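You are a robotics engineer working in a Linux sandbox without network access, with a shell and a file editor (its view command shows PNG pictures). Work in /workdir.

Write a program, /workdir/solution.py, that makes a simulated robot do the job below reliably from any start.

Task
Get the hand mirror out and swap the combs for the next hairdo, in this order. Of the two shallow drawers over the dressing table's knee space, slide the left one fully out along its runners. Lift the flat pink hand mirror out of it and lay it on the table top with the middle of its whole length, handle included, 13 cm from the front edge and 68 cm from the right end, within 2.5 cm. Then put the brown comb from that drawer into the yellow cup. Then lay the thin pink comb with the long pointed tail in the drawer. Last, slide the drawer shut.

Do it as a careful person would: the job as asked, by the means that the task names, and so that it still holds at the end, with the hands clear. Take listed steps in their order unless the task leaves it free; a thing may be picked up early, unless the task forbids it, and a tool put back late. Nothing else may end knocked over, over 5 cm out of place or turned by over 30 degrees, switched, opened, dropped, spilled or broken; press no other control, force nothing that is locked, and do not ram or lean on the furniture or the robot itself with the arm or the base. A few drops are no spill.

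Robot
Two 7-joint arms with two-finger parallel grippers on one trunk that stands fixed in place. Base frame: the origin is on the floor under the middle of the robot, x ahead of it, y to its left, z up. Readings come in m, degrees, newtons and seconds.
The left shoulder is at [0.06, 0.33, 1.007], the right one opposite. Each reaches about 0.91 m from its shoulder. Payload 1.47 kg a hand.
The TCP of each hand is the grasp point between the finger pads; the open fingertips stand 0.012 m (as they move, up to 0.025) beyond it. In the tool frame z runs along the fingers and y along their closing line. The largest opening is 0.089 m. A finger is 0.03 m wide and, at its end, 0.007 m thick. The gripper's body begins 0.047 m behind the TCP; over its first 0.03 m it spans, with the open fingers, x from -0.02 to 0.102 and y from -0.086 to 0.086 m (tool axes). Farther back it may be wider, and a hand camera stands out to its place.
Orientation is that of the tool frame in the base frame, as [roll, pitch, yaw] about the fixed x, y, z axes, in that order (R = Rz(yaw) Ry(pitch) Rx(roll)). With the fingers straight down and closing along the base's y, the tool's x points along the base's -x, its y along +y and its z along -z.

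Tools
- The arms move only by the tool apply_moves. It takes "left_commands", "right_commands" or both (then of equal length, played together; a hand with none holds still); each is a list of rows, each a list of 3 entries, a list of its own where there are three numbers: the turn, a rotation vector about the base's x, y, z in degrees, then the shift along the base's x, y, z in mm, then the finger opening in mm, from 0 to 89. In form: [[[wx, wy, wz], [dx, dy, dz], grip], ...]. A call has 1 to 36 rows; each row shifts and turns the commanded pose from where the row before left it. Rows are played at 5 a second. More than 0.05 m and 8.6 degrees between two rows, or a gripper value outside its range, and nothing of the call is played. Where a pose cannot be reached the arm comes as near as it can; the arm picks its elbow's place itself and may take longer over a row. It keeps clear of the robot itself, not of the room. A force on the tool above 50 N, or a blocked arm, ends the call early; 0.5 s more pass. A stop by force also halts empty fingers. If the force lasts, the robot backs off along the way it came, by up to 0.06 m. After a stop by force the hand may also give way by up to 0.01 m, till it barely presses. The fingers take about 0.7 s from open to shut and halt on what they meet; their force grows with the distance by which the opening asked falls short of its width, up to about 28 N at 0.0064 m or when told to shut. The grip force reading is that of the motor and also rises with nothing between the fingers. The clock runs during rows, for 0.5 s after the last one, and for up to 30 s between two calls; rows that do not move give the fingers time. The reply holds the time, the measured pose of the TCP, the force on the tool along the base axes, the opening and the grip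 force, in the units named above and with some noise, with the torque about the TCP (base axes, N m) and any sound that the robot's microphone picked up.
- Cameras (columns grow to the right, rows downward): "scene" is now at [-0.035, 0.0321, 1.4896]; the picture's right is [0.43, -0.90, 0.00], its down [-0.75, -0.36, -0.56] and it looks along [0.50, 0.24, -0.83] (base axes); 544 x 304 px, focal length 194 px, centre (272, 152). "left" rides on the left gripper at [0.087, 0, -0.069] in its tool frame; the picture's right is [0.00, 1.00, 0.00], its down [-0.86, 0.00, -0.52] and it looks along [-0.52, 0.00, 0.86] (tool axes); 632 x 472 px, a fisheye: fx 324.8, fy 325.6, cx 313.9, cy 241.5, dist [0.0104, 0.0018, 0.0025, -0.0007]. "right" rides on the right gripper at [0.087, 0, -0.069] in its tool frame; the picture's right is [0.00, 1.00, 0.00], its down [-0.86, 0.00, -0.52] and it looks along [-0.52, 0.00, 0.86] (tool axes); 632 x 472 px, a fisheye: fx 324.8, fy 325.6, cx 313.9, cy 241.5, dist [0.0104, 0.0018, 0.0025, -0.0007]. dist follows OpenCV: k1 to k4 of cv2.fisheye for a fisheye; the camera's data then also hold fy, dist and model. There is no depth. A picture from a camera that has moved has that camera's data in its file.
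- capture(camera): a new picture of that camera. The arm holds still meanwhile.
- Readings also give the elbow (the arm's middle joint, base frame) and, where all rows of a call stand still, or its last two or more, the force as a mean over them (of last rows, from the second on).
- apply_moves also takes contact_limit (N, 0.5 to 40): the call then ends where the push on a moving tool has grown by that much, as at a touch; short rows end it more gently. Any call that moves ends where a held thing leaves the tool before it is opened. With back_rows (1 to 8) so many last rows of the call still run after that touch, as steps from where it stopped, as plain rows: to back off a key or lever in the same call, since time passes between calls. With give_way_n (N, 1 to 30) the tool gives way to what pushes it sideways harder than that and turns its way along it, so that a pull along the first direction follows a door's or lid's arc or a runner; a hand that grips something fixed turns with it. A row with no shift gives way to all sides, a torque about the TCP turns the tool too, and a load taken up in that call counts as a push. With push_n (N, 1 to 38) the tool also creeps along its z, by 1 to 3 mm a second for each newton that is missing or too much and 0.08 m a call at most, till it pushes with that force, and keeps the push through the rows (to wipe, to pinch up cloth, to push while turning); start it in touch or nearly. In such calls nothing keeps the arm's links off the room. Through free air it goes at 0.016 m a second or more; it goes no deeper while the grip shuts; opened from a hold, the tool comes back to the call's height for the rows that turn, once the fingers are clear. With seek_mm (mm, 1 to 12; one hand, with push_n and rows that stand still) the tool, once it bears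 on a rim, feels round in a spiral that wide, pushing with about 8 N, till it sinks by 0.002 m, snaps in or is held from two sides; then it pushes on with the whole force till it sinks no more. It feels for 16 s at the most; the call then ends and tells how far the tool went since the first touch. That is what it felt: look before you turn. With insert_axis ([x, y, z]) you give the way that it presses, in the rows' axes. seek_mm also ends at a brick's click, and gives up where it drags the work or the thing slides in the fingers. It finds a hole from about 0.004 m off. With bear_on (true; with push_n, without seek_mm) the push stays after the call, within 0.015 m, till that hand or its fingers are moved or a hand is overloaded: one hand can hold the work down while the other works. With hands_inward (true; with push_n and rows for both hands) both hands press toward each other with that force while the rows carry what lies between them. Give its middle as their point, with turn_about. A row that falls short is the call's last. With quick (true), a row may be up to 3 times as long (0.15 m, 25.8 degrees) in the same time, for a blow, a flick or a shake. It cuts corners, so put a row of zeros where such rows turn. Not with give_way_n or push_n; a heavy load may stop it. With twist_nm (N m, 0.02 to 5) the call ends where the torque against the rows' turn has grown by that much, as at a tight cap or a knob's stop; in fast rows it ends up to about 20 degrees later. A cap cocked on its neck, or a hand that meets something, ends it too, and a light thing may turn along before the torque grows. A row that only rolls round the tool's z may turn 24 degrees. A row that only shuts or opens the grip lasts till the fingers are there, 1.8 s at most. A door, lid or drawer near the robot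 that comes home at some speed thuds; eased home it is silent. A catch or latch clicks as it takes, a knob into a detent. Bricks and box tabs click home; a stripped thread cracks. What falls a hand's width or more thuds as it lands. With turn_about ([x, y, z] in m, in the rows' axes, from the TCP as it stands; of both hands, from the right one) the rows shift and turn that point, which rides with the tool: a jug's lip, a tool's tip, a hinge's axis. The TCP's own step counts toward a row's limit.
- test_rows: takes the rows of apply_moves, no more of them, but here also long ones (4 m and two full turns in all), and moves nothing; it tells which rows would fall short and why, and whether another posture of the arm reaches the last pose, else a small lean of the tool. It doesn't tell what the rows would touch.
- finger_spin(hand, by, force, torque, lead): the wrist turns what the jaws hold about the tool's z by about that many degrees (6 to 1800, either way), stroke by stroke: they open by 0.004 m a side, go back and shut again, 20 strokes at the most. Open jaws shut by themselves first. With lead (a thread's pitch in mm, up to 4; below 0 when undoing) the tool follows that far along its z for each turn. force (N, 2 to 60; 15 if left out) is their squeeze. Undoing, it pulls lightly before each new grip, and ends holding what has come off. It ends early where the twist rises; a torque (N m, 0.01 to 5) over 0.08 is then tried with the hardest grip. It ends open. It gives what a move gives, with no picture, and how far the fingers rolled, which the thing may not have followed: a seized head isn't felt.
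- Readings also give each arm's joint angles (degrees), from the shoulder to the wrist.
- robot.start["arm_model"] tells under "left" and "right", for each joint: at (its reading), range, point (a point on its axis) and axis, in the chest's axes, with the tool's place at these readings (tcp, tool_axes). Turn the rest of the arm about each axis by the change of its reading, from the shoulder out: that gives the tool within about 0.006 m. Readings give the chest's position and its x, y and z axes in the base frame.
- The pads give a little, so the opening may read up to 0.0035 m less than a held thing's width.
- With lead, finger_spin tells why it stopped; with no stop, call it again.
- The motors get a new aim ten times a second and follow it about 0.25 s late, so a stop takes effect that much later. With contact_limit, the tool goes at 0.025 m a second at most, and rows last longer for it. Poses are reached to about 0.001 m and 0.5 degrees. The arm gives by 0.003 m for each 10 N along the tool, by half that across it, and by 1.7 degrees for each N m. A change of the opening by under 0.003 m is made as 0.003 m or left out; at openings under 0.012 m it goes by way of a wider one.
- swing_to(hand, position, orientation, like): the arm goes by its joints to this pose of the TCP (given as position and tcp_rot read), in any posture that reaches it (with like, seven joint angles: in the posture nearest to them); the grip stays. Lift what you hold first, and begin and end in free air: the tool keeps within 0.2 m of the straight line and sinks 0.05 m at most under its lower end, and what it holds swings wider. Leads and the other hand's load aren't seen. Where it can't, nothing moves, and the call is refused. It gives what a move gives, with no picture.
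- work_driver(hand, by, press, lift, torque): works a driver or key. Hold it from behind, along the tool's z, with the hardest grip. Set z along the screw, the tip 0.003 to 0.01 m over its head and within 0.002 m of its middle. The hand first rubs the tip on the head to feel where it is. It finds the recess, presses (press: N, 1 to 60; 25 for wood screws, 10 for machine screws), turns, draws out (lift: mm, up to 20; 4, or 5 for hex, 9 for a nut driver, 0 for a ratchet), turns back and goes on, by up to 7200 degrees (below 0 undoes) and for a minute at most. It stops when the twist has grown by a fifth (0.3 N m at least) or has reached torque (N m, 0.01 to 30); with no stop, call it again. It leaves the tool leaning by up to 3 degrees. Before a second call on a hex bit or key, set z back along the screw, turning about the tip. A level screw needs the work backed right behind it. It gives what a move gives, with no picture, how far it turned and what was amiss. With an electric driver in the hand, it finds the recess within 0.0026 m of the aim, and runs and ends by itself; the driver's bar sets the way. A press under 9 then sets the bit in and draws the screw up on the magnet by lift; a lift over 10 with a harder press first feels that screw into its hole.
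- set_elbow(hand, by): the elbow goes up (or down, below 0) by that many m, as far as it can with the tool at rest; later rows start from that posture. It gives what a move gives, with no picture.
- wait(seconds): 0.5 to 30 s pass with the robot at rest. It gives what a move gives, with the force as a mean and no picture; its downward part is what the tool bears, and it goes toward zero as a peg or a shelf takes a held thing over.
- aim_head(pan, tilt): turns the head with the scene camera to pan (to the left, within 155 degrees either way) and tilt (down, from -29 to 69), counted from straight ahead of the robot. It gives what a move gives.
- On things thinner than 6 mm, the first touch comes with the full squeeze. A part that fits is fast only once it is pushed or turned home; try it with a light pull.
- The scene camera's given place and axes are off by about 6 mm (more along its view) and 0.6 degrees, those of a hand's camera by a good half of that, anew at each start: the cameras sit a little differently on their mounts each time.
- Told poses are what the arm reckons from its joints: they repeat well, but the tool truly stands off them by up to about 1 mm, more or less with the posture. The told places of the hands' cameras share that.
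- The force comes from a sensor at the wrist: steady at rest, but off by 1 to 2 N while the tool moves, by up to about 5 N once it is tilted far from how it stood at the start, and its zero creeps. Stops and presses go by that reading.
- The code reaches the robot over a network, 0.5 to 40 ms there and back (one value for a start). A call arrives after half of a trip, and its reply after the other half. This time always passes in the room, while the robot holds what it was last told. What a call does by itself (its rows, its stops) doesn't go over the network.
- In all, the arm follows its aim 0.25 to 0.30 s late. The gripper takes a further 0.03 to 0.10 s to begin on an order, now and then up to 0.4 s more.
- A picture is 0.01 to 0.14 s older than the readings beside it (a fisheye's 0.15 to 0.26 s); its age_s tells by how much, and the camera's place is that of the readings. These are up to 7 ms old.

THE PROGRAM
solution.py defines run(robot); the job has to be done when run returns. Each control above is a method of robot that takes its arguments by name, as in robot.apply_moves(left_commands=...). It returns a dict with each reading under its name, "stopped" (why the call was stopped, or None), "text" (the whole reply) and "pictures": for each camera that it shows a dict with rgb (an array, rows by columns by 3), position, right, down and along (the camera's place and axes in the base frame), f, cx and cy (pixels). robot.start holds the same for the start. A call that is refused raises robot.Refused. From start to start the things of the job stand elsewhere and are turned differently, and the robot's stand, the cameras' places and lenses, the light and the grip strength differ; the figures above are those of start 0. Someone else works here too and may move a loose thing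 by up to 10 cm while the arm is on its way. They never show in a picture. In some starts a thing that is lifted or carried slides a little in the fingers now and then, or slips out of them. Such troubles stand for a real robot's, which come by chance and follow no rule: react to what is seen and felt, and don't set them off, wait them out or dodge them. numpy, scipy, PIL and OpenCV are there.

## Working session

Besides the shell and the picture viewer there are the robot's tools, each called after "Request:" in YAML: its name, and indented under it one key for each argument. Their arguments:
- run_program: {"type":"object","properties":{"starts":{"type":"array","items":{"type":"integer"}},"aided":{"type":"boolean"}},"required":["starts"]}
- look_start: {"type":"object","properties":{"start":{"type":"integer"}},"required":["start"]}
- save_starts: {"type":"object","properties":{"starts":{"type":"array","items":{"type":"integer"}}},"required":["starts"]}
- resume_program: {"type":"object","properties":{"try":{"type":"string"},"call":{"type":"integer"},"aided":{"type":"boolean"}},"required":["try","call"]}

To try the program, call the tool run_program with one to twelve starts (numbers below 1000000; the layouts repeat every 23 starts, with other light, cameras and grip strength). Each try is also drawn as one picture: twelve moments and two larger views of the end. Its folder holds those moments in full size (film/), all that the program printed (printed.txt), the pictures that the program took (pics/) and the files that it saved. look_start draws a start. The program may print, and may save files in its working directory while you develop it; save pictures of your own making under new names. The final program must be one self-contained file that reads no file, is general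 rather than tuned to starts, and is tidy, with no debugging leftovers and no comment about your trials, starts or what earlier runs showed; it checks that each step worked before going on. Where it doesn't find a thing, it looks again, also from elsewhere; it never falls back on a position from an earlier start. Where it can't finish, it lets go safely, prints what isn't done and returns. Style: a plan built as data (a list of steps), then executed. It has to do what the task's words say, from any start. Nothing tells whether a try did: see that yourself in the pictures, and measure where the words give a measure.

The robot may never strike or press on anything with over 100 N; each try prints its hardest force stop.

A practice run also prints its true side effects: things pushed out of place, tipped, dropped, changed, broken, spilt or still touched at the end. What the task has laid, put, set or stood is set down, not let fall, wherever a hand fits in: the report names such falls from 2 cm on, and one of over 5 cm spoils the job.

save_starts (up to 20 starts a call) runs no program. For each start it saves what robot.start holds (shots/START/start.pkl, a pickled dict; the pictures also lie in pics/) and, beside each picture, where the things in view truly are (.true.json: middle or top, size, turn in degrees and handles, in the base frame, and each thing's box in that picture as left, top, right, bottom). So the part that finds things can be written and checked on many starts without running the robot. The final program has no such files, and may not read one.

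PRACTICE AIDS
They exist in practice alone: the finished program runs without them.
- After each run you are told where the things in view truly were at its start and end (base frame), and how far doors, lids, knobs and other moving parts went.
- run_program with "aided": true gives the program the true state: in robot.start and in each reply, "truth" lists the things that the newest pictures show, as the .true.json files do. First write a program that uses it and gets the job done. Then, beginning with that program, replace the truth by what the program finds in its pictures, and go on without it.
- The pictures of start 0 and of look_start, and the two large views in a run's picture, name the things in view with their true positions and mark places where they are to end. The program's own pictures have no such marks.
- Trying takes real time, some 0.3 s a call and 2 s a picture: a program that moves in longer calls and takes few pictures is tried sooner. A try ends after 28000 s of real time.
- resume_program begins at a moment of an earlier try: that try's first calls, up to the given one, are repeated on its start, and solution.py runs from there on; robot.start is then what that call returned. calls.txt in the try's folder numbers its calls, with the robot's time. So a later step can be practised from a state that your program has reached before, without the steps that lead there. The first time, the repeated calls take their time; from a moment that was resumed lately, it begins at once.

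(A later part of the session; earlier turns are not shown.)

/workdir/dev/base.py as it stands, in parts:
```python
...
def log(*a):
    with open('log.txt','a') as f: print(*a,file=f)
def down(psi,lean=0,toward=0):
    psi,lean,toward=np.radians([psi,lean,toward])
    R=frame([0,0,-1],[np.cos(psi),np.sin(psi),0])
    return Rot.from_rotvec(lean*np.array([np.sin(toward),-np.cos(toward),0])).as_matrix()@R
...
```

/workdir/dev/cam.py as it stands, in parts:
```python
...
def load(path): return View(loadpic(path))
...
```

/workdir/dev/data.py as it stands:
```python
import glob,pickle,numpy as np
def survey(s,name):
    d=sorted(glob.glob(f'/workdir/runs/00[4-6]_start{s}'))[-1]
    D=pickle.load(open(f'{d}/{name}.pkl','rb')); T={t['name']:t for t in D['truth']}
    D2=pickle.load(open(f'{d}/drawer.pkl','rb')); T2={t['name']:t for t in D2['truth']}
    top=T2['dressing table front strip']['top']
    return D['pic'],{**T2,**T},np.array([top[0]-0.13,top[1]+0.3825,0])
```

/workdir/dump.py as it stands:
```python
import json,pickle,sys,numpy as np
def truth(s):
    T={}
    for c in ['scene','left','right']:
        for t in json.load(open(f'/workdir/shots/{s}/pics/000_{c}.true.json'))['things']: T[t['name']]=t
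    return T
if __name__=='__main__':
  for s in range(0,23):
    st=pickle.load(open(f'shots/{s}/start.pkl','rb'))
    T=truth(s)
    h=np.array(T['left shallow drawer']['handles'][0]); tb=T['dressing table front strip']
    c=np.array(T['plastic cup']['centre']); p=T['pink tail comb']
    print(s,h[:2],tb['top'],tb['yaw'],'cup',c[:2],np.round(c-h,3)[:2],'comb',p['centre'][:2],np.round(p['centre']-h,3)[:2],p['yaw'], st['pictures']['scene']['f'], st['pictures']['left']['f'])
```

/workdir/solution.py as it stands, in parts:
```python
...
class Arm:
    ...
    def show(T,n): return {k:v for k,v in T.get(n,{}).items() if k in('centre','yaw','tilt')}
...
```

View /workdir/pics/a.png

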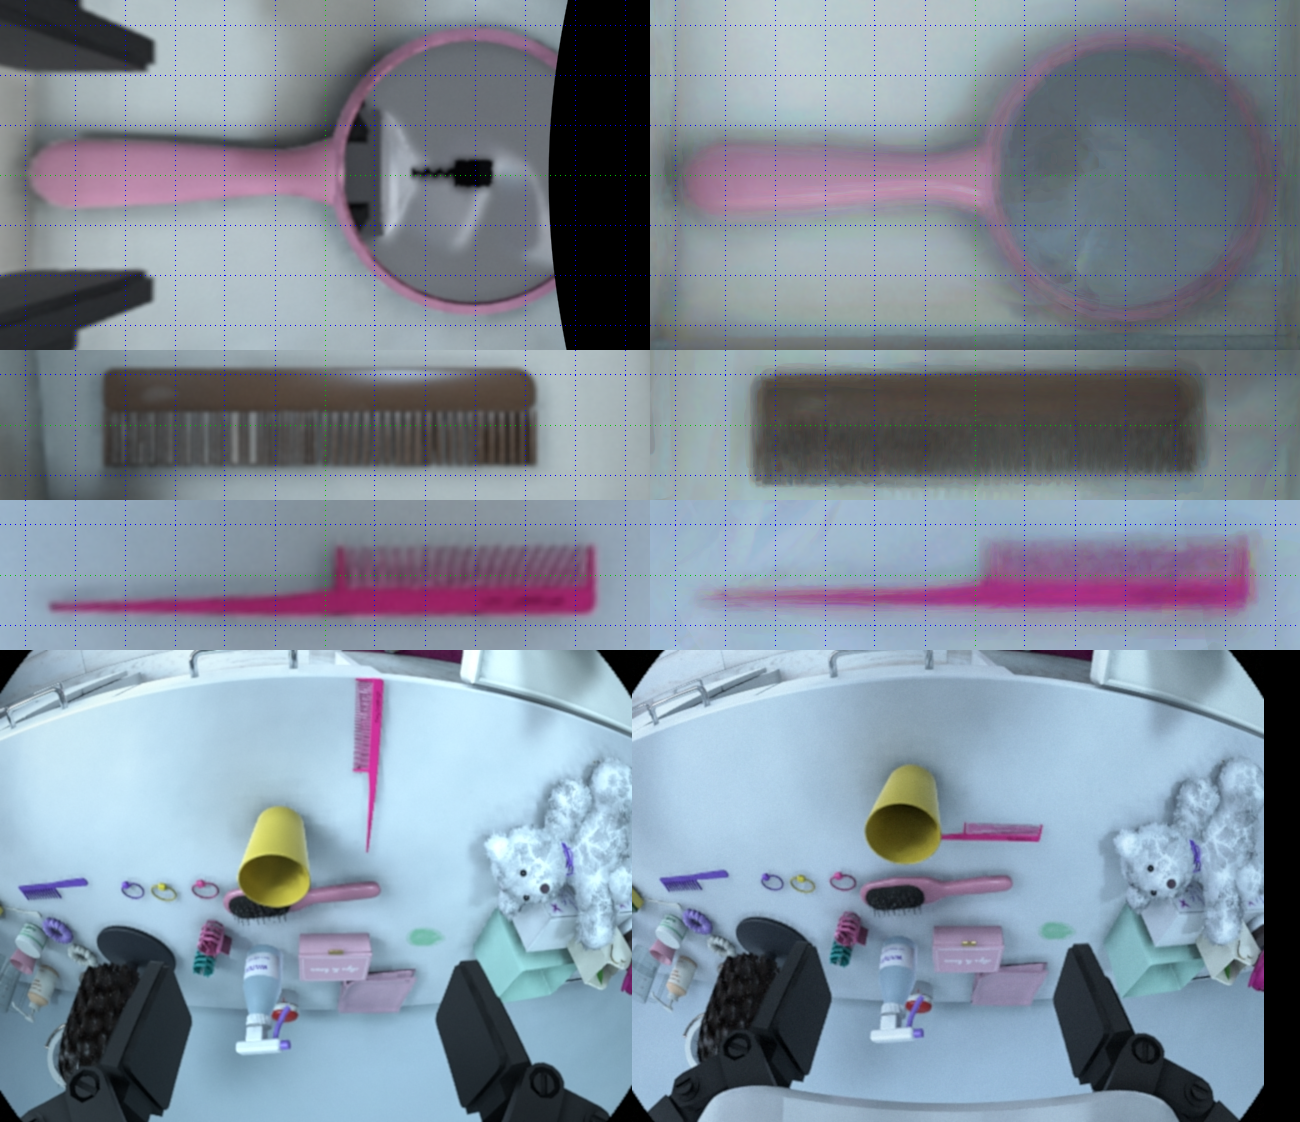

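```bash
cd /workdir; mkdir -p src
cat > src/1_head.py <<'E'
"""Get the hand mirror out of the dressing table's left drawer and swap the combs.

All planning is done in the table's frame: the origin lies on the floor under the
front edge, at the middle of the left drawer; x runs into the table, y to the left.
A hand pose is [x, y, z, heading, lean, roll] in m and degrees. Heading is the side
that the hand's camera stands on, lean tips the fingers toward that side, and roll
tips them to the left of it; with neither, the fingers point straight down.
"""
import itertools
from dataclasses import dataclass, replace
from typing import Callable

import cv2
import numpy as np
from scipy.spatial.transform import Rotation

# The dressing table's build (m).
TOP_Z, TOP_UNDERSIDE_Z = 0.76, 0.734
RIGHT_END_Y = -0.959
BAR_X, BAR_Z, BAR_WIDTH = -0.028, 0.685, 0.010
TRAVEL = 0.32
TRAY_Z, TRAY_FRONT_X, TRAY_HALF_WIDTH = 0.65, -0.291, 0.129
FREE_STRIP_DEPTH = 0.26

CUP_HEIGHT, CUP_BOTTOM, CUP_FOOT_RADIUS, CUP_RIM_RADIUS = 0.10, 0.005, 0.029, 0.036

MIRROR_GOAL = np.array([0.13, RIGHT_END_Y + 0.68])


class Setback(Exception):
    """Something did not go as planned; the step may be tried again."""


def turn_z(degrees):
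    return Rotation.from_euler("z", degrees, degrees=True).as_matrix()


def direction(degrees):
    return np.array([np.cos(np.radians(degrees)), np.sin(np.radians(degrees)), 0.0])


def bearing(vector):
    return np.degrees(np.arctan2(vector[1], vector[0]))


def wrap(degrees, around=0.0):
    return (degrees - around + 180.0) % 360.0 - 180.0 + around


def lattice(*axes):
    return np.stack(np.meshgrid(*axes, indexing="ij"), -1).astype(float)


def climb(score, start, steps, halvings=4):
    """Pattern search for the nearest maximum of score; gives (arguments, value)."""
    best, steps = np.array(start, float), np.array(steps, float)
    top = score(best)
    moves = [np.array(m) for m in itertools.product((-1, 0, 1), repeat=len(best)) if any(m)]
    for _ in range(halvings):
        for _ in range(8):
            value, trial = max(((score(best + m * steps), best + m * steps) for m in moves),
                               key=lambda pair: pair[0])
            if value <= top:
                break
            best, top = trial, value
        steps /= 2
    return best, top


@dataclass(frozen=True)
class Frame:
    """A rigid placement: where an origin lies and where its axes (columns) point."""
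    origin: np.ndarray
    axes: np.ndarray

    @classmethod
    def level(cls, x, y, z, yaw, flipped=False):
        side = -1.0 if flipped else 1.0
        return cls(np.array([x, y, z], float), turn_z(yaw) * [1.0, side, side])

    @classmethod
    def of_hand(cls, pose):
        turn = Rotation.from_euler("ZXY", [pose[3], pose[5], -pose[4]], degrees=True)
        return cls(np.array(pose[:3], float), turn.as_matrix() * [1.0, -1.0, -1.0])

    def hand_pose(self):
        turn = Rotation.from_matrix(self.axes * [1.0, -1.0, -1.0])
        heading, roll, back = turn.as_euler("ZXY", degrees=True)
        return np.array([*self.origin, heading, -back, roll])

    def __call__(self, points):
        return np.asarray(points, float) @ self.axes.T + self.origin

    def __matmul__(self, inner):
        return Frame(self(inner.origin), self.axes @ inner.axes)

    def inverse(self):
        return Frame(-self.origin @ self.axes, self.axes.T)

    def shifted(self, shift):
        return Frame(self.origin + shift, self.axes)

    @property
    def yaw(self):
        return bearing(self.axes[:, 0])


# ---------------------------------------------------------------- the hand's shape

def fingertip_depth(opening):
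    """How far the fingertips stand beyond the TCP; they swing on links."""
    return np.sqrt(0.0547 ** 2 - (opening / 2 - 0.0095) ** 2) - 0.030


def finger_boxes(opening):
    """Pads, their backing and the links, as (x, y, z) ranges in tool axes."""
    pad, tip = opening / 2, fingertip_depth(opening)
    knuckle = np.interp(opening, [0, 0.03, 0.055, 0.089], [0.053, 0.065, 0.075, 0.086])
    one_side = [((-0.015, 0.015), (pad, pad + 0.007), (tip - 0.040, tip)),
                ((-0.009, 0.009), (pad + 0.007, pad + 0.014), (tip - 0.040, tip - 0.010)),
                ((-0.014, 0.014), (pad, pad + 0.025), (tip - 0.070, tip - 0.042)),
                ((-0.007, 0.007), (pad + 0.025, knuckle), (tip - 0.076, tip - 0.060))]
    return one_side + [(x, (-y[1], -y[0]), z) for x, y, z in one_side]


HOUSING = ((-0.026, 0.026), (-0.050, 0.050), (-0.090, -0.047))
BODY_BOXES = [HOUSING,
              ((-0.038, 0.038), (-0.050, 0.050), (-0.200, -0.090)),
              ((-0.060, -0.035), (-0.025, 0.025), (-0.122, -0.080)),
              ((0.070, 0.108), (-0.014, 0.014), (-0.100, -0.058)),
              ((0.038, 0.075), (-0.006, 0.006), (-0.125, -0.090))]


def box_points(box, spacing):
    axes = [np.linspace(low, high, int(np.ceil((high - low) / spacing)) + 1) for low, high in box]
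    points = lattice(*axes).reshape(-1, 3)
    on_faces = (np.isclose(points, np.min(box, 1)) | np.isclose(points, np.max(box, 1))).sum(1)
    return points[on_faces >= 2]


E
cat > src/2_see.py <<'E'
# ---------------------------------------------------------------- seeing

def ramp(value, zero, one):
    return np.clip((value - zero) / (one - zero), 0.0, 1.0)


def pixel_values(image, pixels):
    flat = np.clip(pixels.reshape(-1, 2), -9, 9999).astype(np.float32)
    padded = np.pad(flat, ((0, -len(flat) % 512), (0, 0))).reshape(-1, 512, 2)
    values = cv2.remap(image, padded, None, cv2.INTER_LINEAR).reshape(-1, *image.shape[2:])
    return values[:len(flat)].reshape(pixels.shape[:-1] + image.shape[2:])


class View:
    """A hand camera's picture, with colours taken relative to the white furniture."""

    def __init__(self, picture, table, hand, opening):
        from_base = table.inverse()
        self.eye = from_base(picture["position"])
        self.axes = np.array([picture[key] for key in ("right", "down", "along")]) @ table.axes
        self.focal = np.array([picture["f"], picture["fy"]])
        self.centre = np.array([picture["cx"], picture["cy"]])
        self.distortion = np.array([*picture["dist"][::-1], 1.0])
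        self.hand = from_base @ hand
        rgb = cv2.GaussianBlur(np.asarray(picture["rgb"], np.float32), (0, 0), 0.7)
        self.clear = self._past_fingers(rgb, opening)
        red, green, blue = np.moveaxis(np.log(rgb + 8.0), -1, 0)
        pale = (green > np.quantile(green, 0.4)) & (rgb.max(-1) < 250)
        self.light = green
        self.red, self.blue = (c - green - np.median((c - green)[pale]) for c in (red, blue))
        self.yellow = ramp(-self.blue, 0.35, 0.65) * ramp(self.red + 0.45 * self.blue, 0.1, 0.0)

    def _past_fingers(self, rgb, opening):
        """1 where the picture shows the room, 0 on the own hand and outside the lens."""
        rows, columns = np.indices(rgb.shape[:2])
        off_axis = np.hypot(columns - self.centre[0], rows - self.centre[1]) / self.focal[0]
        clear = (off_axis < 1.08).astype(np.uint8)
        for box in finger_boxes(opening) + [HOUSING]:
            outline = self.project(self.hand(box_points(box, 0.01))).astype(np.int32)
            cv2.fillConvexPoly(clear, cv2.convexHull(outline), 0)
        return cv2.erode(clear, np.ones((15, 15), np.uint8)).astype(np.float32)

    def project(self, points):
        local = (points - self.eye) @ self.axes.T
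        across = np.maximum(np.hypot(local[..., 0], local[..., 1]), 1e-9)
        angle = np.minimum(np.arctan2(across, local[..., 2]), 1.5)
        bent = angle * np.polyval(self.distortion, angle ** 2)
        return local[..., :2] * (bent / across)[..., None] * self.focal + self.centre

    def at(self, image, points):
        return pixel_values(image, self.project(points))

    def sees_under_top(self, points):
        """False for points in the drawer that the table top hides."""
        rise = (TOP_UNDERSIDE_Z - points[..., 2]) / (self.eye[2] - points[..., 2])
        return (rise <= 0) | (points[..., 0] + rise * (self.eye[0] - points[..., 0]) < 0)


# Lines of the shut dressing table: their two ends, and whether they are an edge or a gap.
TABLE_LINES = [
    ((0.003, -0.163, 0.645), (0.003, -0.163, 0.725), "gap"),
    ((0.003, -0.489, 0.645), (0.003, -0.489, 0.725), "gap"),
    ((0.002, 0.150, 0.731), (0.002, -0.480, 0.731), "gap"),
    ((0.003, 0.164, 0.450), (0.003, 0.164, 0.720), "edge"),
    ((0.003, 0.140, 0.637), (0.003, -0.150, 0.637), "edge"),
    ((0.003, -0.170, 0.637), (0.003, -0.470, 0.637), "edge"),
    ((0.003, -0.929, 0.450), (0.003, -0.929, 0.720), "edge"),
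    ((0.020, RIGHT_END_Y + 0.004, TOP_Z), (0.220, RIGHT_END_Y + 0.004, TOP_Z), "edge"),
    ((BAR_X, 0.050, BAR_Z), (BAR_X, -0.050, BAR_Z), "bar"),
    ((BAR_X, -0.275, BAR_Z), (BAR_X, -0.375, BAR_Z), "bar"),
]


def table_evidence(view, blur, yaw, shifts):
    """How well the table's lines show in the view, for each of several placements."""
    light = cv2.GaussianBlur(view.light, (0, 0), blur)
    total, seen = 0.0, 0.0
    for start, end, kind in TABLE_LINES:
        points = np.linspace(start, end, 8) @ turn_z(yaw).T + shifts[:, None]
        pixels = view.project(points)
        along = np.gradient(pixels, axis=1)
        across = along[..., ::-1] * [1, -1] / np.linalg.norm(along, axis=-1, keepdims=True).clip(1e-6)
        reach = 2.0 * blur
        if kind == "bar":
            reach += view.focal[0] * BAR_WIDTH / 2 / np.linalg.norm(points - view.eye, axis=-1)[..., None]
        before, on, after = (pixel_values(light, pixels + k * reach * across) for k in (-1, 0, 1))
        contrast = {"edge": np.abs(before - after) - np.abs(before + after - 2 * on),
                    "gap": 3.0 * (np.minimum(before, after) - on),
                    "bar": np.minimum(np.abs(before - on), np.abs(after - on))}[kind].clip(0)
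        clear = pixel_values(view.clear, pixels + reach * across) * pixel_values(view.clear, pixels - reach * across)
        total = total + (clear * contrast / (contrast + 0.12)).mean(1)
        seen = seen + clear.mean(1)
    return total / np.maximum(seen, 4.0)


def fit_table(views, x_range, y_range, yaw_range):
    """The table's placement in the views' frame, and the share of its lines that show."""
    middle = np.array([np.mean(x_range), np.mean(y_range), np.mean(yaw_range)])
    span = np.array([np.ptp(x_range), np.ptp(y_range), np.ptp(yaw_range)]) / 2
    for blur, step, turn in ((3.0, 0.008, 2.0), (1.5, 0.003, 0.5), (1.0, 0.001, 0.15)):
        xs, ys, yaws = (m + s * np.arange(-(r // s), r // s + 1) for m, r, s in zip(middle, span, (step, step, turn)))
        shifts = lattice(xs, ys, [0.0]).reshape(-1, 3)
        scores = np.array([np.mean([table_evidence(v, blur, yaw, shifts) for v in views], 0) for yaw in yaws])
        which_yaw, which_shift = np.unravel_index(scores.argmax(), scores.shape)
        middle = np.array([*shifts[which_shift, :2], yaws[which_yaw]])
        span = np.minimum(span, [3 * step, 3 * step, 2 * turn])
    return Frame.level(middle[0], middle[1], 0.0, middle[2]), scores.max()


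def mirror_cover(a, b):
    """Share of the colour at a place along (a) and across (b) a thing; NaN: anything."""
    from_head = np.hypot(a - 0.06, b)
    half_width = np.interp(a, [-0.1175, -0.112, -0.1, -0.02, 0.004], [0, 0.009, 0.013, 0.0095, 0.013], 0, 0)
    return np.where(from_head < 0.052, np.nan, (from_head < 0.0575) | (np.abs(b) < half_width))


def comb_cover(a, b):
    return ((np.abs(a) < 0.0875) & (np.abs(b) < 0.02)) * np.where(b > 0.003, 1.0, 0.7)


def tail_comb_cover(a, b):
    half_width = np.interp(a, [-0.11, 0.005, 0.11], [0.001, 0.0045, 0.005], 0, 0)
    spine = np.abs(b - np.interp(a, [-0.11, 0.005], [-0.011, -0.009])) < half_width
    teeth = (a > 0.005) & (a < 0.11) & (np.abs(b) < 0.014)
    return np.maximum(spine, 0.55 * teeth)


def pale_pink(view):
    return ramp(view.red, 0.03, 0.27) * ramp(view.blue, -0.02, 0.06) * ramp(view.red, 0.9, 0.6)


def deep_pink(view):
    return ramp(view.red, 0.1, 0.9) * ramp(view.blue - 0.25 * view.red, -0.05, 0.05)


def brown(view):
    warmth = view.red - view.blue
    warm = ramp(warmth, -0.05, 0.28) * ramp(warmth, 0.75, 0.5) * ramp(view.blue, 0.12, 0.03)
    return 0.55 * warm + 0.55 * (5.0 - view.light)


@dataclass(frozen=True)
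class Pinch:
    """A way to take a flat thing by its edges, in the thing's own axes."""
    along: float
    across: float
    width: float
    heading: float
    lean: float
    cost: float


class FlatThing:
    """A flat thing: how it looks, where to pinch it, and where to press to slide it."""

    def __init__(self, name, thickness, cover, colour, pinches, press_points):
        self.name, self.thickness, self.cover, self.colour = name, thickness, cover, colour
        self.pinches, self.press_points = pinches, press_points
        grid = lattice(np.arange(-0.1305, 0.131, 0.0015), np.arange(-0.0705, 0.071, 0.0015), [0.0])[:, :, 0]
        share = cover(grid[..., 0], grid[..., 1])
        body = share != 0
        near = cv2.dilate(body.astype(np.uint8), np.ones((11, 11), np.uint8)) > 0
        used = near & ~np.isnan(share)
        self.samples, self.shares = grid[used], share[used]
        rim = body & (cv2.erode(body.astype(np.uint8), np.ones((3, 3), np.uint8)) == 0)
        self.outline = grid[rim][::7]

    def match(self, view, colour, clear, frame):
        """How well the thing, placed at frame, explains the colours: (likeness, contrast)."""
        points = frame(self.samples)
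        pixels = view.project(points)
        weight = pixel_values(clear, pixels) * view.sees_under_top(points)
        visible = weight @ self.shares / self.shares.sum()
        if visible < 0.15:
            return 0.0, 0.0
        (spread, shared), (_, seen_spread) = np.cov(self.shares, pixel_values(colour, pixels), aweights=weight)
        likeness = shared / np.sqrt(spread * (seen_spread + 0.01) + 1e-9)
        return likeness * min(1.0, visible / 0.5) ** 0.2, shared / (spread + 1e-9)


MIRROR = FlatThing(
    "hand mirror", 0.012, mirror_cover, pale_pink,
    [Pinch(-0.020, 0.0, 0.022, 0, 0, 0.0)],
    [(-0.050, 0.0, 0.060)])
COMB = FlatThing(
    "brown comb", 0.004, comb_cover, brown,
    [Pinch(end * 0.055, 0.0, 0.040, 90 - end * 90, lean, abs(lean + 4) / 40) for end in (1, -1) for lean in (0, -10)],
    [(a, b, 0.045) for a in (0.0, -0.045, 0.045) for b in (0.0, -0.009, 0.009)])
TAIL_COMB = FlatThing(
    "tail comb", 0.004, tail_comb_cover, deep_pink,
    [Pinch(a, b, width, heading, lean, 10 * abs(a - 0.045) + abs(lean) / 40)
     for a, b, width in [(0.025, 0, 0.028), (0.045, 0, 0.028), (0.065, 0, 0.028), (0.09, 0, 0.028),
                         (-0.018, -0.0095, 0.008), (-0.035, -0.01, 0.007)]
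     for heading in (0, 180) for lean in (0, 12, -12, 24, -24)],
    [(a, -0.007, 0.045) for a in (0.04, 0.075)])


def find_lying(view, thing, x_range, y_range, surface_z):
    """The frame of a thing that lies in the given area, or None."""
    cell, half = 0.003, 44
    z = surface_z + thing.thickness / 2
    colour, clear = thing.colour(view), view.clear * (view.yellow < 0.2)
    ground = lattice(*(np.arange(low - half * cell, high + half * cell, cell) for low, high in (x_range, y_range)),
                     [z])[:, :, 0]
    weight = view.at(clear, ground) * view.sees_under_top(ground)
    seen = view.at(colour, ground)
    guesses = []
    for yaw in range(0, 360, 6):
        cells = tuple(np.round(thing.samples @ turn_z(yaw).T / cell)[:, :2].astype(int).clip(-half, half).T + half)

        def total(image, values):
            stamp = np.zeros((2 * half + 1,) * 2, np.float32)
            np.add.at(stamp, cells, values / len(thing.shares))
            return cv2.matchTemplate(image.astype(np.float32), stamp, cv2.TM_CCORR)

        ones = np.ones_like(thing.shares)
        visible = total(weight, ones).clip(1e-3)
        share, shown = total(weight, thing.shares) / visible, total(weight * seen, ones) / visible
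        shared = total(weight * seen, thing.shares) / visible - share * shown
        spread = (total(weight * seen ** 2, ones) / visible - shown ** 2).clip(0)
        score = shared / np.sqrt(spread + 0.01) * np.minimum(1.0, visible / 0.5)
        row, column = np.unravel_index(score.argmax(), score.shape)
        guesses.append((score.max(), [*ground[row + half, column + half, :2], yaw]))
    fits = []
    peaks = [g for i, g in enumerate(guesses) if g[0] >= max(guesses[i - 1][0], guesses[(i + 1) % len(guesses)][0])]
    for (_, guess), flipped in itertools.product(sorted(peaks, reverse=True)[:3], (False, True)):
        def frame_of(place):
            return Frame.level(place[0], place[1], z, place[2], flipped)

        place, likeness = climb(lambda p: thing.match(view, colour, clear, frame_of(p))[0], guess, [0.003, 0.003, 2.4], 3)
        fits.append((likeness, frame_of(place)))
    likeness, frame = max(fits, key=lambda fit: fit[0])
    contrast = thing.match(view, colour, clear, frame)[1]
    find_lying.last = (likeness, contrast)
    return frame if likeness > 0.6 and contrast > 0.4 else None


def find_cup(view):
    """Where the upright yellow cup stands on the table's front strip, or None."""
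    circle = np.array([direction(angle) for angle in range(0, 360, 15)])
    body = np.vstack([circle * CUP_FOOT_RADIUS + [0, 0, TOP_Z], circle * CUP_RIM_RADIUS + [0, 0, TOP_Z + CUP_HEIGHT]])
    vote = (view.yellow - 0.4) * view.clear
    places = lattice(np.arange(0.0, 0.32, 0.01), np.arange(-0.6, 0.45, 0.01), [0.0]).reshape(-1, 3)
    core = body * [0.7, 0.7, 1.0]
    guess = places[view.at(vote, places[:, None] + core).sum(1).argmax(), :2]

    def silhouette(place):
        mask = np.zeros(vote.shape, np.uint8)
        hull = cv2.convexHull(np.round(16 * view.project(body + [*place, 0.0])).astype(np.int32))
        return cv2.fillConvexPoly(mask, hull, 1, shift=4) > 0

    place, _ = climb(lambda p: vote[silhouette(p)].sum(), guess, [0.006, 0.006])
    inside = silhouette(place)
    around = (cv2.dilate(inside.astype(np.uint8), np.ones((21, 21), np.uint8)) > 0) & ~inside
    if inside.sum() < 200:
        return None
    find_cup.last = (view.yellow[inside].mean(), view.yellow[around].mean())
    return place if view.yellow[inside].mean() - view.yellow[around].mean() > 0.5 else None


E
cat > dev/offline.py <<'E'
import sys,glob,time,pickle; sys.path[:0]=['/workdir/dev','/workdir']
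for f in sorted(glob.glob('/workdir/src/*.py')): exec(compile(open(f).read(),f,'exec'))
from data import survey
from dump import truth
from cam import save, loadpic
np.set_printoptions(suppress=True,linewidth=200,precision=3)
BASE=Frame.level(0,0,0,0)
def hand_of(rep,h): return Frame(np.array(rep[h+'_position']),Rotation.from_euler('xyz',rep[h+'_tcp_rot'],degrees=True).as_matrix())
def camframe(p): return Frame(np.array(p['position']),np.array([p['right'],p['down'],p['along']]).T)
def start(s): return pickle.load(open(f'/workdir/shots/{s}/start.pkl','rb'))
def sview(s,name):
    p,T,e=survey(s,name); h='left' if name=='table' else 'right'; st=start(s)
    hand=camframe(p)@(camframe(st['pictures'][h]).inverse()@hand_of(st,h))
    return View(p,Frame.level(e[0],e[1],0,0),hand,0.03 if name=='handle' else 0.089),T,e
E
cat > dev/t1.py <<'E'
exec(open('/workdir/dev/offline.py').read())
def stats(n,E):
    E=np.array(E); print(n,len(E),'mean',E.mean(0),'sd',E.std(0),'min',E.min(0),'max',E.max(0))
t=time.time();E=[]
for s in range(40):
    st=start(s); top=truth(s)['dressing table front strip']['top']
    f,sc=fit_table([View(st['pictures'][h],BASE,hand_of(st,h),0.089) for h in('left','right')],(0.45,0.85),(-0.15,0.35),(-10,10))
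    E.append([1000*(f.origin[0]-top[0]+0.13),1000*(f.origin[1]-top[1]-0.3825),f.yaw,sc])
stats('table',E); print((time.time()-t)/40)
E=[]
for s in range(23):
    v,T,e=sview(s,'handle'); f,sc=fit_table([v],(-0.02,0.02),(-0.02,0.02),(0,0)); E.append([*(1000*f.origin[:2]),sc])
stats('handle',E)
for nm,th,key,area in [('drawer',MIRROR,'hand mirror',((-0.29,0.06),(-0.12,0.12),TRAY_Z)),('drawer',COMB,'comb',((-0.29,0.06),(-0.12,0.12),TRAY_Z)),('table',TAIL_COMB,'pink tail comb',((-0.01,0.28),(-0.5,0.4),TOP_Z)),('table',MIRROR,None,((-0.01,0.28),(-0.5,0.4),TOP_Z)),('table',COMB,None,((-0.01,0.28),(-0.5,0.4),TOP_Z)),('drawer',TAIL_COMB,None,((-0.29,0.06),(-0.12,0.12),TRAY_Z))]:
    E=[];t=time.time()
    for s in range(23):
        v,T,e=sview(s,nm); f=find_lying(v,th,*area)
        if key is None: E.append(find_lying.last)
        elif f is None: print('miss',s,find_lying.last)
        else: E.append([*(1000*(f.origin+e-T[key]['centre'])[:2]),wrap(2*(f.yaw-T[key]['yaw']))/2,*find_lying.last])
    stats(nm+' '+th.name,E); print((time.time()-t)/23)
E=[]
for s in range(23):
    v,T,e=sview(s,'table'); c=find_cup(v)
    if c is None: print('miss',s,find_cup.last)
    else: E.append([*(1000*(c+e[:2]-T['plastic cup']['centre'][:2])),*find_cup.last])
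stats('cup',E)
E
python3 dev/t1.py
```

```text
table 40 mean [-0.875  0.15  -0.074  0.443] sd [4.859 3.366 0.291 0.065] min [-15.    -10.5    -0.65    0.328] max [8.    8.5   0.5   0.597]
1.3999110519886018
handle 23 mean [-2.565  9.13   0.623] sd [4.105 3.288 0.043] min [-10.      3.      0.537] max [ 5.    15.     0.711]
drawer hand mirror 23 mean [-0.837 -0.174  0.678  0.884  0.84 ] sd [3.029 3.339 0.367 0.048 0.05 ] min [-7.    -6.5   -0.     0.736  0.691] max [5.    5.5   1.2   0.931 0.895]
0.6612265006355618
drawer brown comb 23 mean [-0.793  0.391  0.417  0.844  0.706] sd [3.054 3.135 0.479 0.041 0.056] min [-7.75  -4.75  -0.6    0.709  0.571] max [4.5   6.5   1.2   0.901 0.82 ]
0.6999161139778469
table tail comb 23 mean [ 0.359 -1.674 -0.287  0.846  0.826] sd [5.093 2.7   0.377 0.025 0.037] min [-14.75   -6.     -0.8     0.803   0.756] max [9.5   4.5   0.4   0.884 0.877]
0.9861613978510317
table hand mirror 23 mean [0.532 0.4  ] sd [0.019 0.031] min [0.474 0.346] max [0.58  0.496]
0.8546551103177278
table brown comb 23 mean [0.584 0.315] sd [0.021 0.059] min [0.54  0.278] max [0.614 0.582]
1.0084523014400317
drawer tail comb 23 mean [0.495 0.2  ] sd [0.011 0.012] min [0.46  0.166] max [0.513 0.223]
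0.6791741537011188
cup 23 mean [ 3.098 -2.946  0.863  0.005] sd [4.778 2.26  0.047 0.01 ] min [-7.5   -6.5    0.776  0.   ] max [14.75   1.     0.944  0.045]
```

```bash
cd /workdir; ls -la . src dev runs
```

```text
.:
total 52
drwxr-xr-x  8 agent agent 4096 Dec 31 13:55 .
drwxr-xr-x 22 root  root  4096 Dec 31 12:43 ..
drwxr-xr-x  2 agent agent 4096 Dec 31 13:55 dev
-rw-r--r--  1 agent agent  682 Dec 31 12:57 dump.py
-rw-r--r--  1 agent agent  293 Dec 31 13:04 mont.py
drwxr-xr-x  2 agent agent 4096 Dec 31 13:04 pics
-rw-r--r--  1 agent agent  434 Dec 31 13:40 pk.py
drwxr-xr-x 31 agent agent 4096 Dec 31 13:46 runs
drwxr-xr-x 42 agent agent 4096 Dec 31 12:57 shots
-rw-r--r--  1 agent agent 3319 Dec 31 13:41 solution.py
drwxr-xr-x  2 agent agent 4096 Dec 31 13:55 src
drwxr-xr-x  3 agent agent 4096 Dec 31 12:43 start0

dev:
total 28
drwxr-xr-x 2 agent agent 4096 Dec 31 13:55 .
drwxr-xr-x 8 agent agent 4096 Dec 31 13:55 ..
-rw-r--r-- 1 agent agent 2184 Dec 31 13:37 base.py
-rw-r--r-- 1 agent agent 2139 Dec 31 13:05 cam.py
-rw-r--r-- 1 agent agent  406 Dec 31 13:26 data.py
-rw-r--r-- 1 agent agent  894 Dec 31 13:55 offline.py
-rw-r--r-- 1 agent agent 1666 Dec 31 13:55 t1.py

runs:
total 124
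drwxr-xr-x 31 agent agent 4096 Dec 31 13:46 .
drwxr-xr-x  8 agent agent 4096 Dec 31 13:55 ..
drwxr-xr-x  4 agent agent 4096 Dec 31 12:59 003_start0
drwxr-xr-x  4 agent agent 4096 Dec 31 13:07 004_start0
drwxr-xr-x  4 agent agent 4096 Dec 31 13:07 004_start2
drwxr-xr-x  4 agent agent 4096 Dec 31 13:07 004_start20
drwxr-xr-x  4 agent agent 4096 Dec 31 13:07 004_start9
drwxr-xr-x  4 agent agent 4096 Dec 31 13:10 005_start1
drwxr-xr-x  4 agent agent 4096 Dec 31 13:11 005_start10
drwxr-xr-x  4 agent agent 4096 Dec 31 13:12 005_start11
drwxr-xr-x  4 agent agent 4096 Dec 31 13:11 005_start12
drwxr-xr-x  4 agent agent 4096 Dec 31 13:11 005_start3
drwxr-xr-x  4 agent agent 4096 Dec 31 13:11 005_start4
drwxr-xr-x  4 agent agent 4096 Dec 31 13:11 005_start5
drwxr-xr-x  4 agent agent 4096 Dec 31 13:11 005_start6
drwxr-xr-x  4 agent agent 4096 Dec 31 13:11 005_start7
drwxr-xr-x  4 agent agent 4096 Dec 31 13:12 005_start8
drwxr-xr-x  4 agent agent 4096 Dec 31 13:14 006_start13
drwxr-xr-x  4 agent agent 4096 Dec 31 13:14 006_start14
drwxr-xr-x  4 agent agent 4096 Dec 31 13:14 006_start15
drwxr-xr-x  4 agent agent 4096 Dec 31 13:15 006_start16
drwxr-xr-x  4 agent agent 4096 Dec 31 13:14 006_start17
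drwxr-xr-x  4 agent agent 4096 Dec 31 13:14 006_start18
drwxr-xr-x  4 agent agent 4096 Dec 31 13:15 006_start19
drwxr-xr-x  4 agent agent 4096 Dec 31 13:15 006_start21
drwxr-xr-x  4 agent agent 4096 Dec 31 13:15 006_start22
drwxr-xr-x  4 agent agent 4096 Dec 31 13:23 007_start0
drwxr-xr-x  4 agent agent 4096 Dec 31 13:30 008_start19
drwxr-xr-x  4 agent agent 4096 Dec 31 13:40 009_start19
drwxr-xr-x  4 agent agent 4096 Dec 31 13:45 010_start19
drwxr-xr-x  4 agent agent 4096 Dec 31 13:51 011_start18

src:
total 32
drwxr-xr-x 2 agent agent  4096 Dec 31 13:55 .
drwxr-xr-x 8 agent agent  4096 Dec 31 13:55 ..
-rw-r--r-- 1 agent agent  5075 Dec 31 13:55 1_head.py
-rw-r--r-- 1 agent agent 13164 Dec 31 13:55 2_see.py
```

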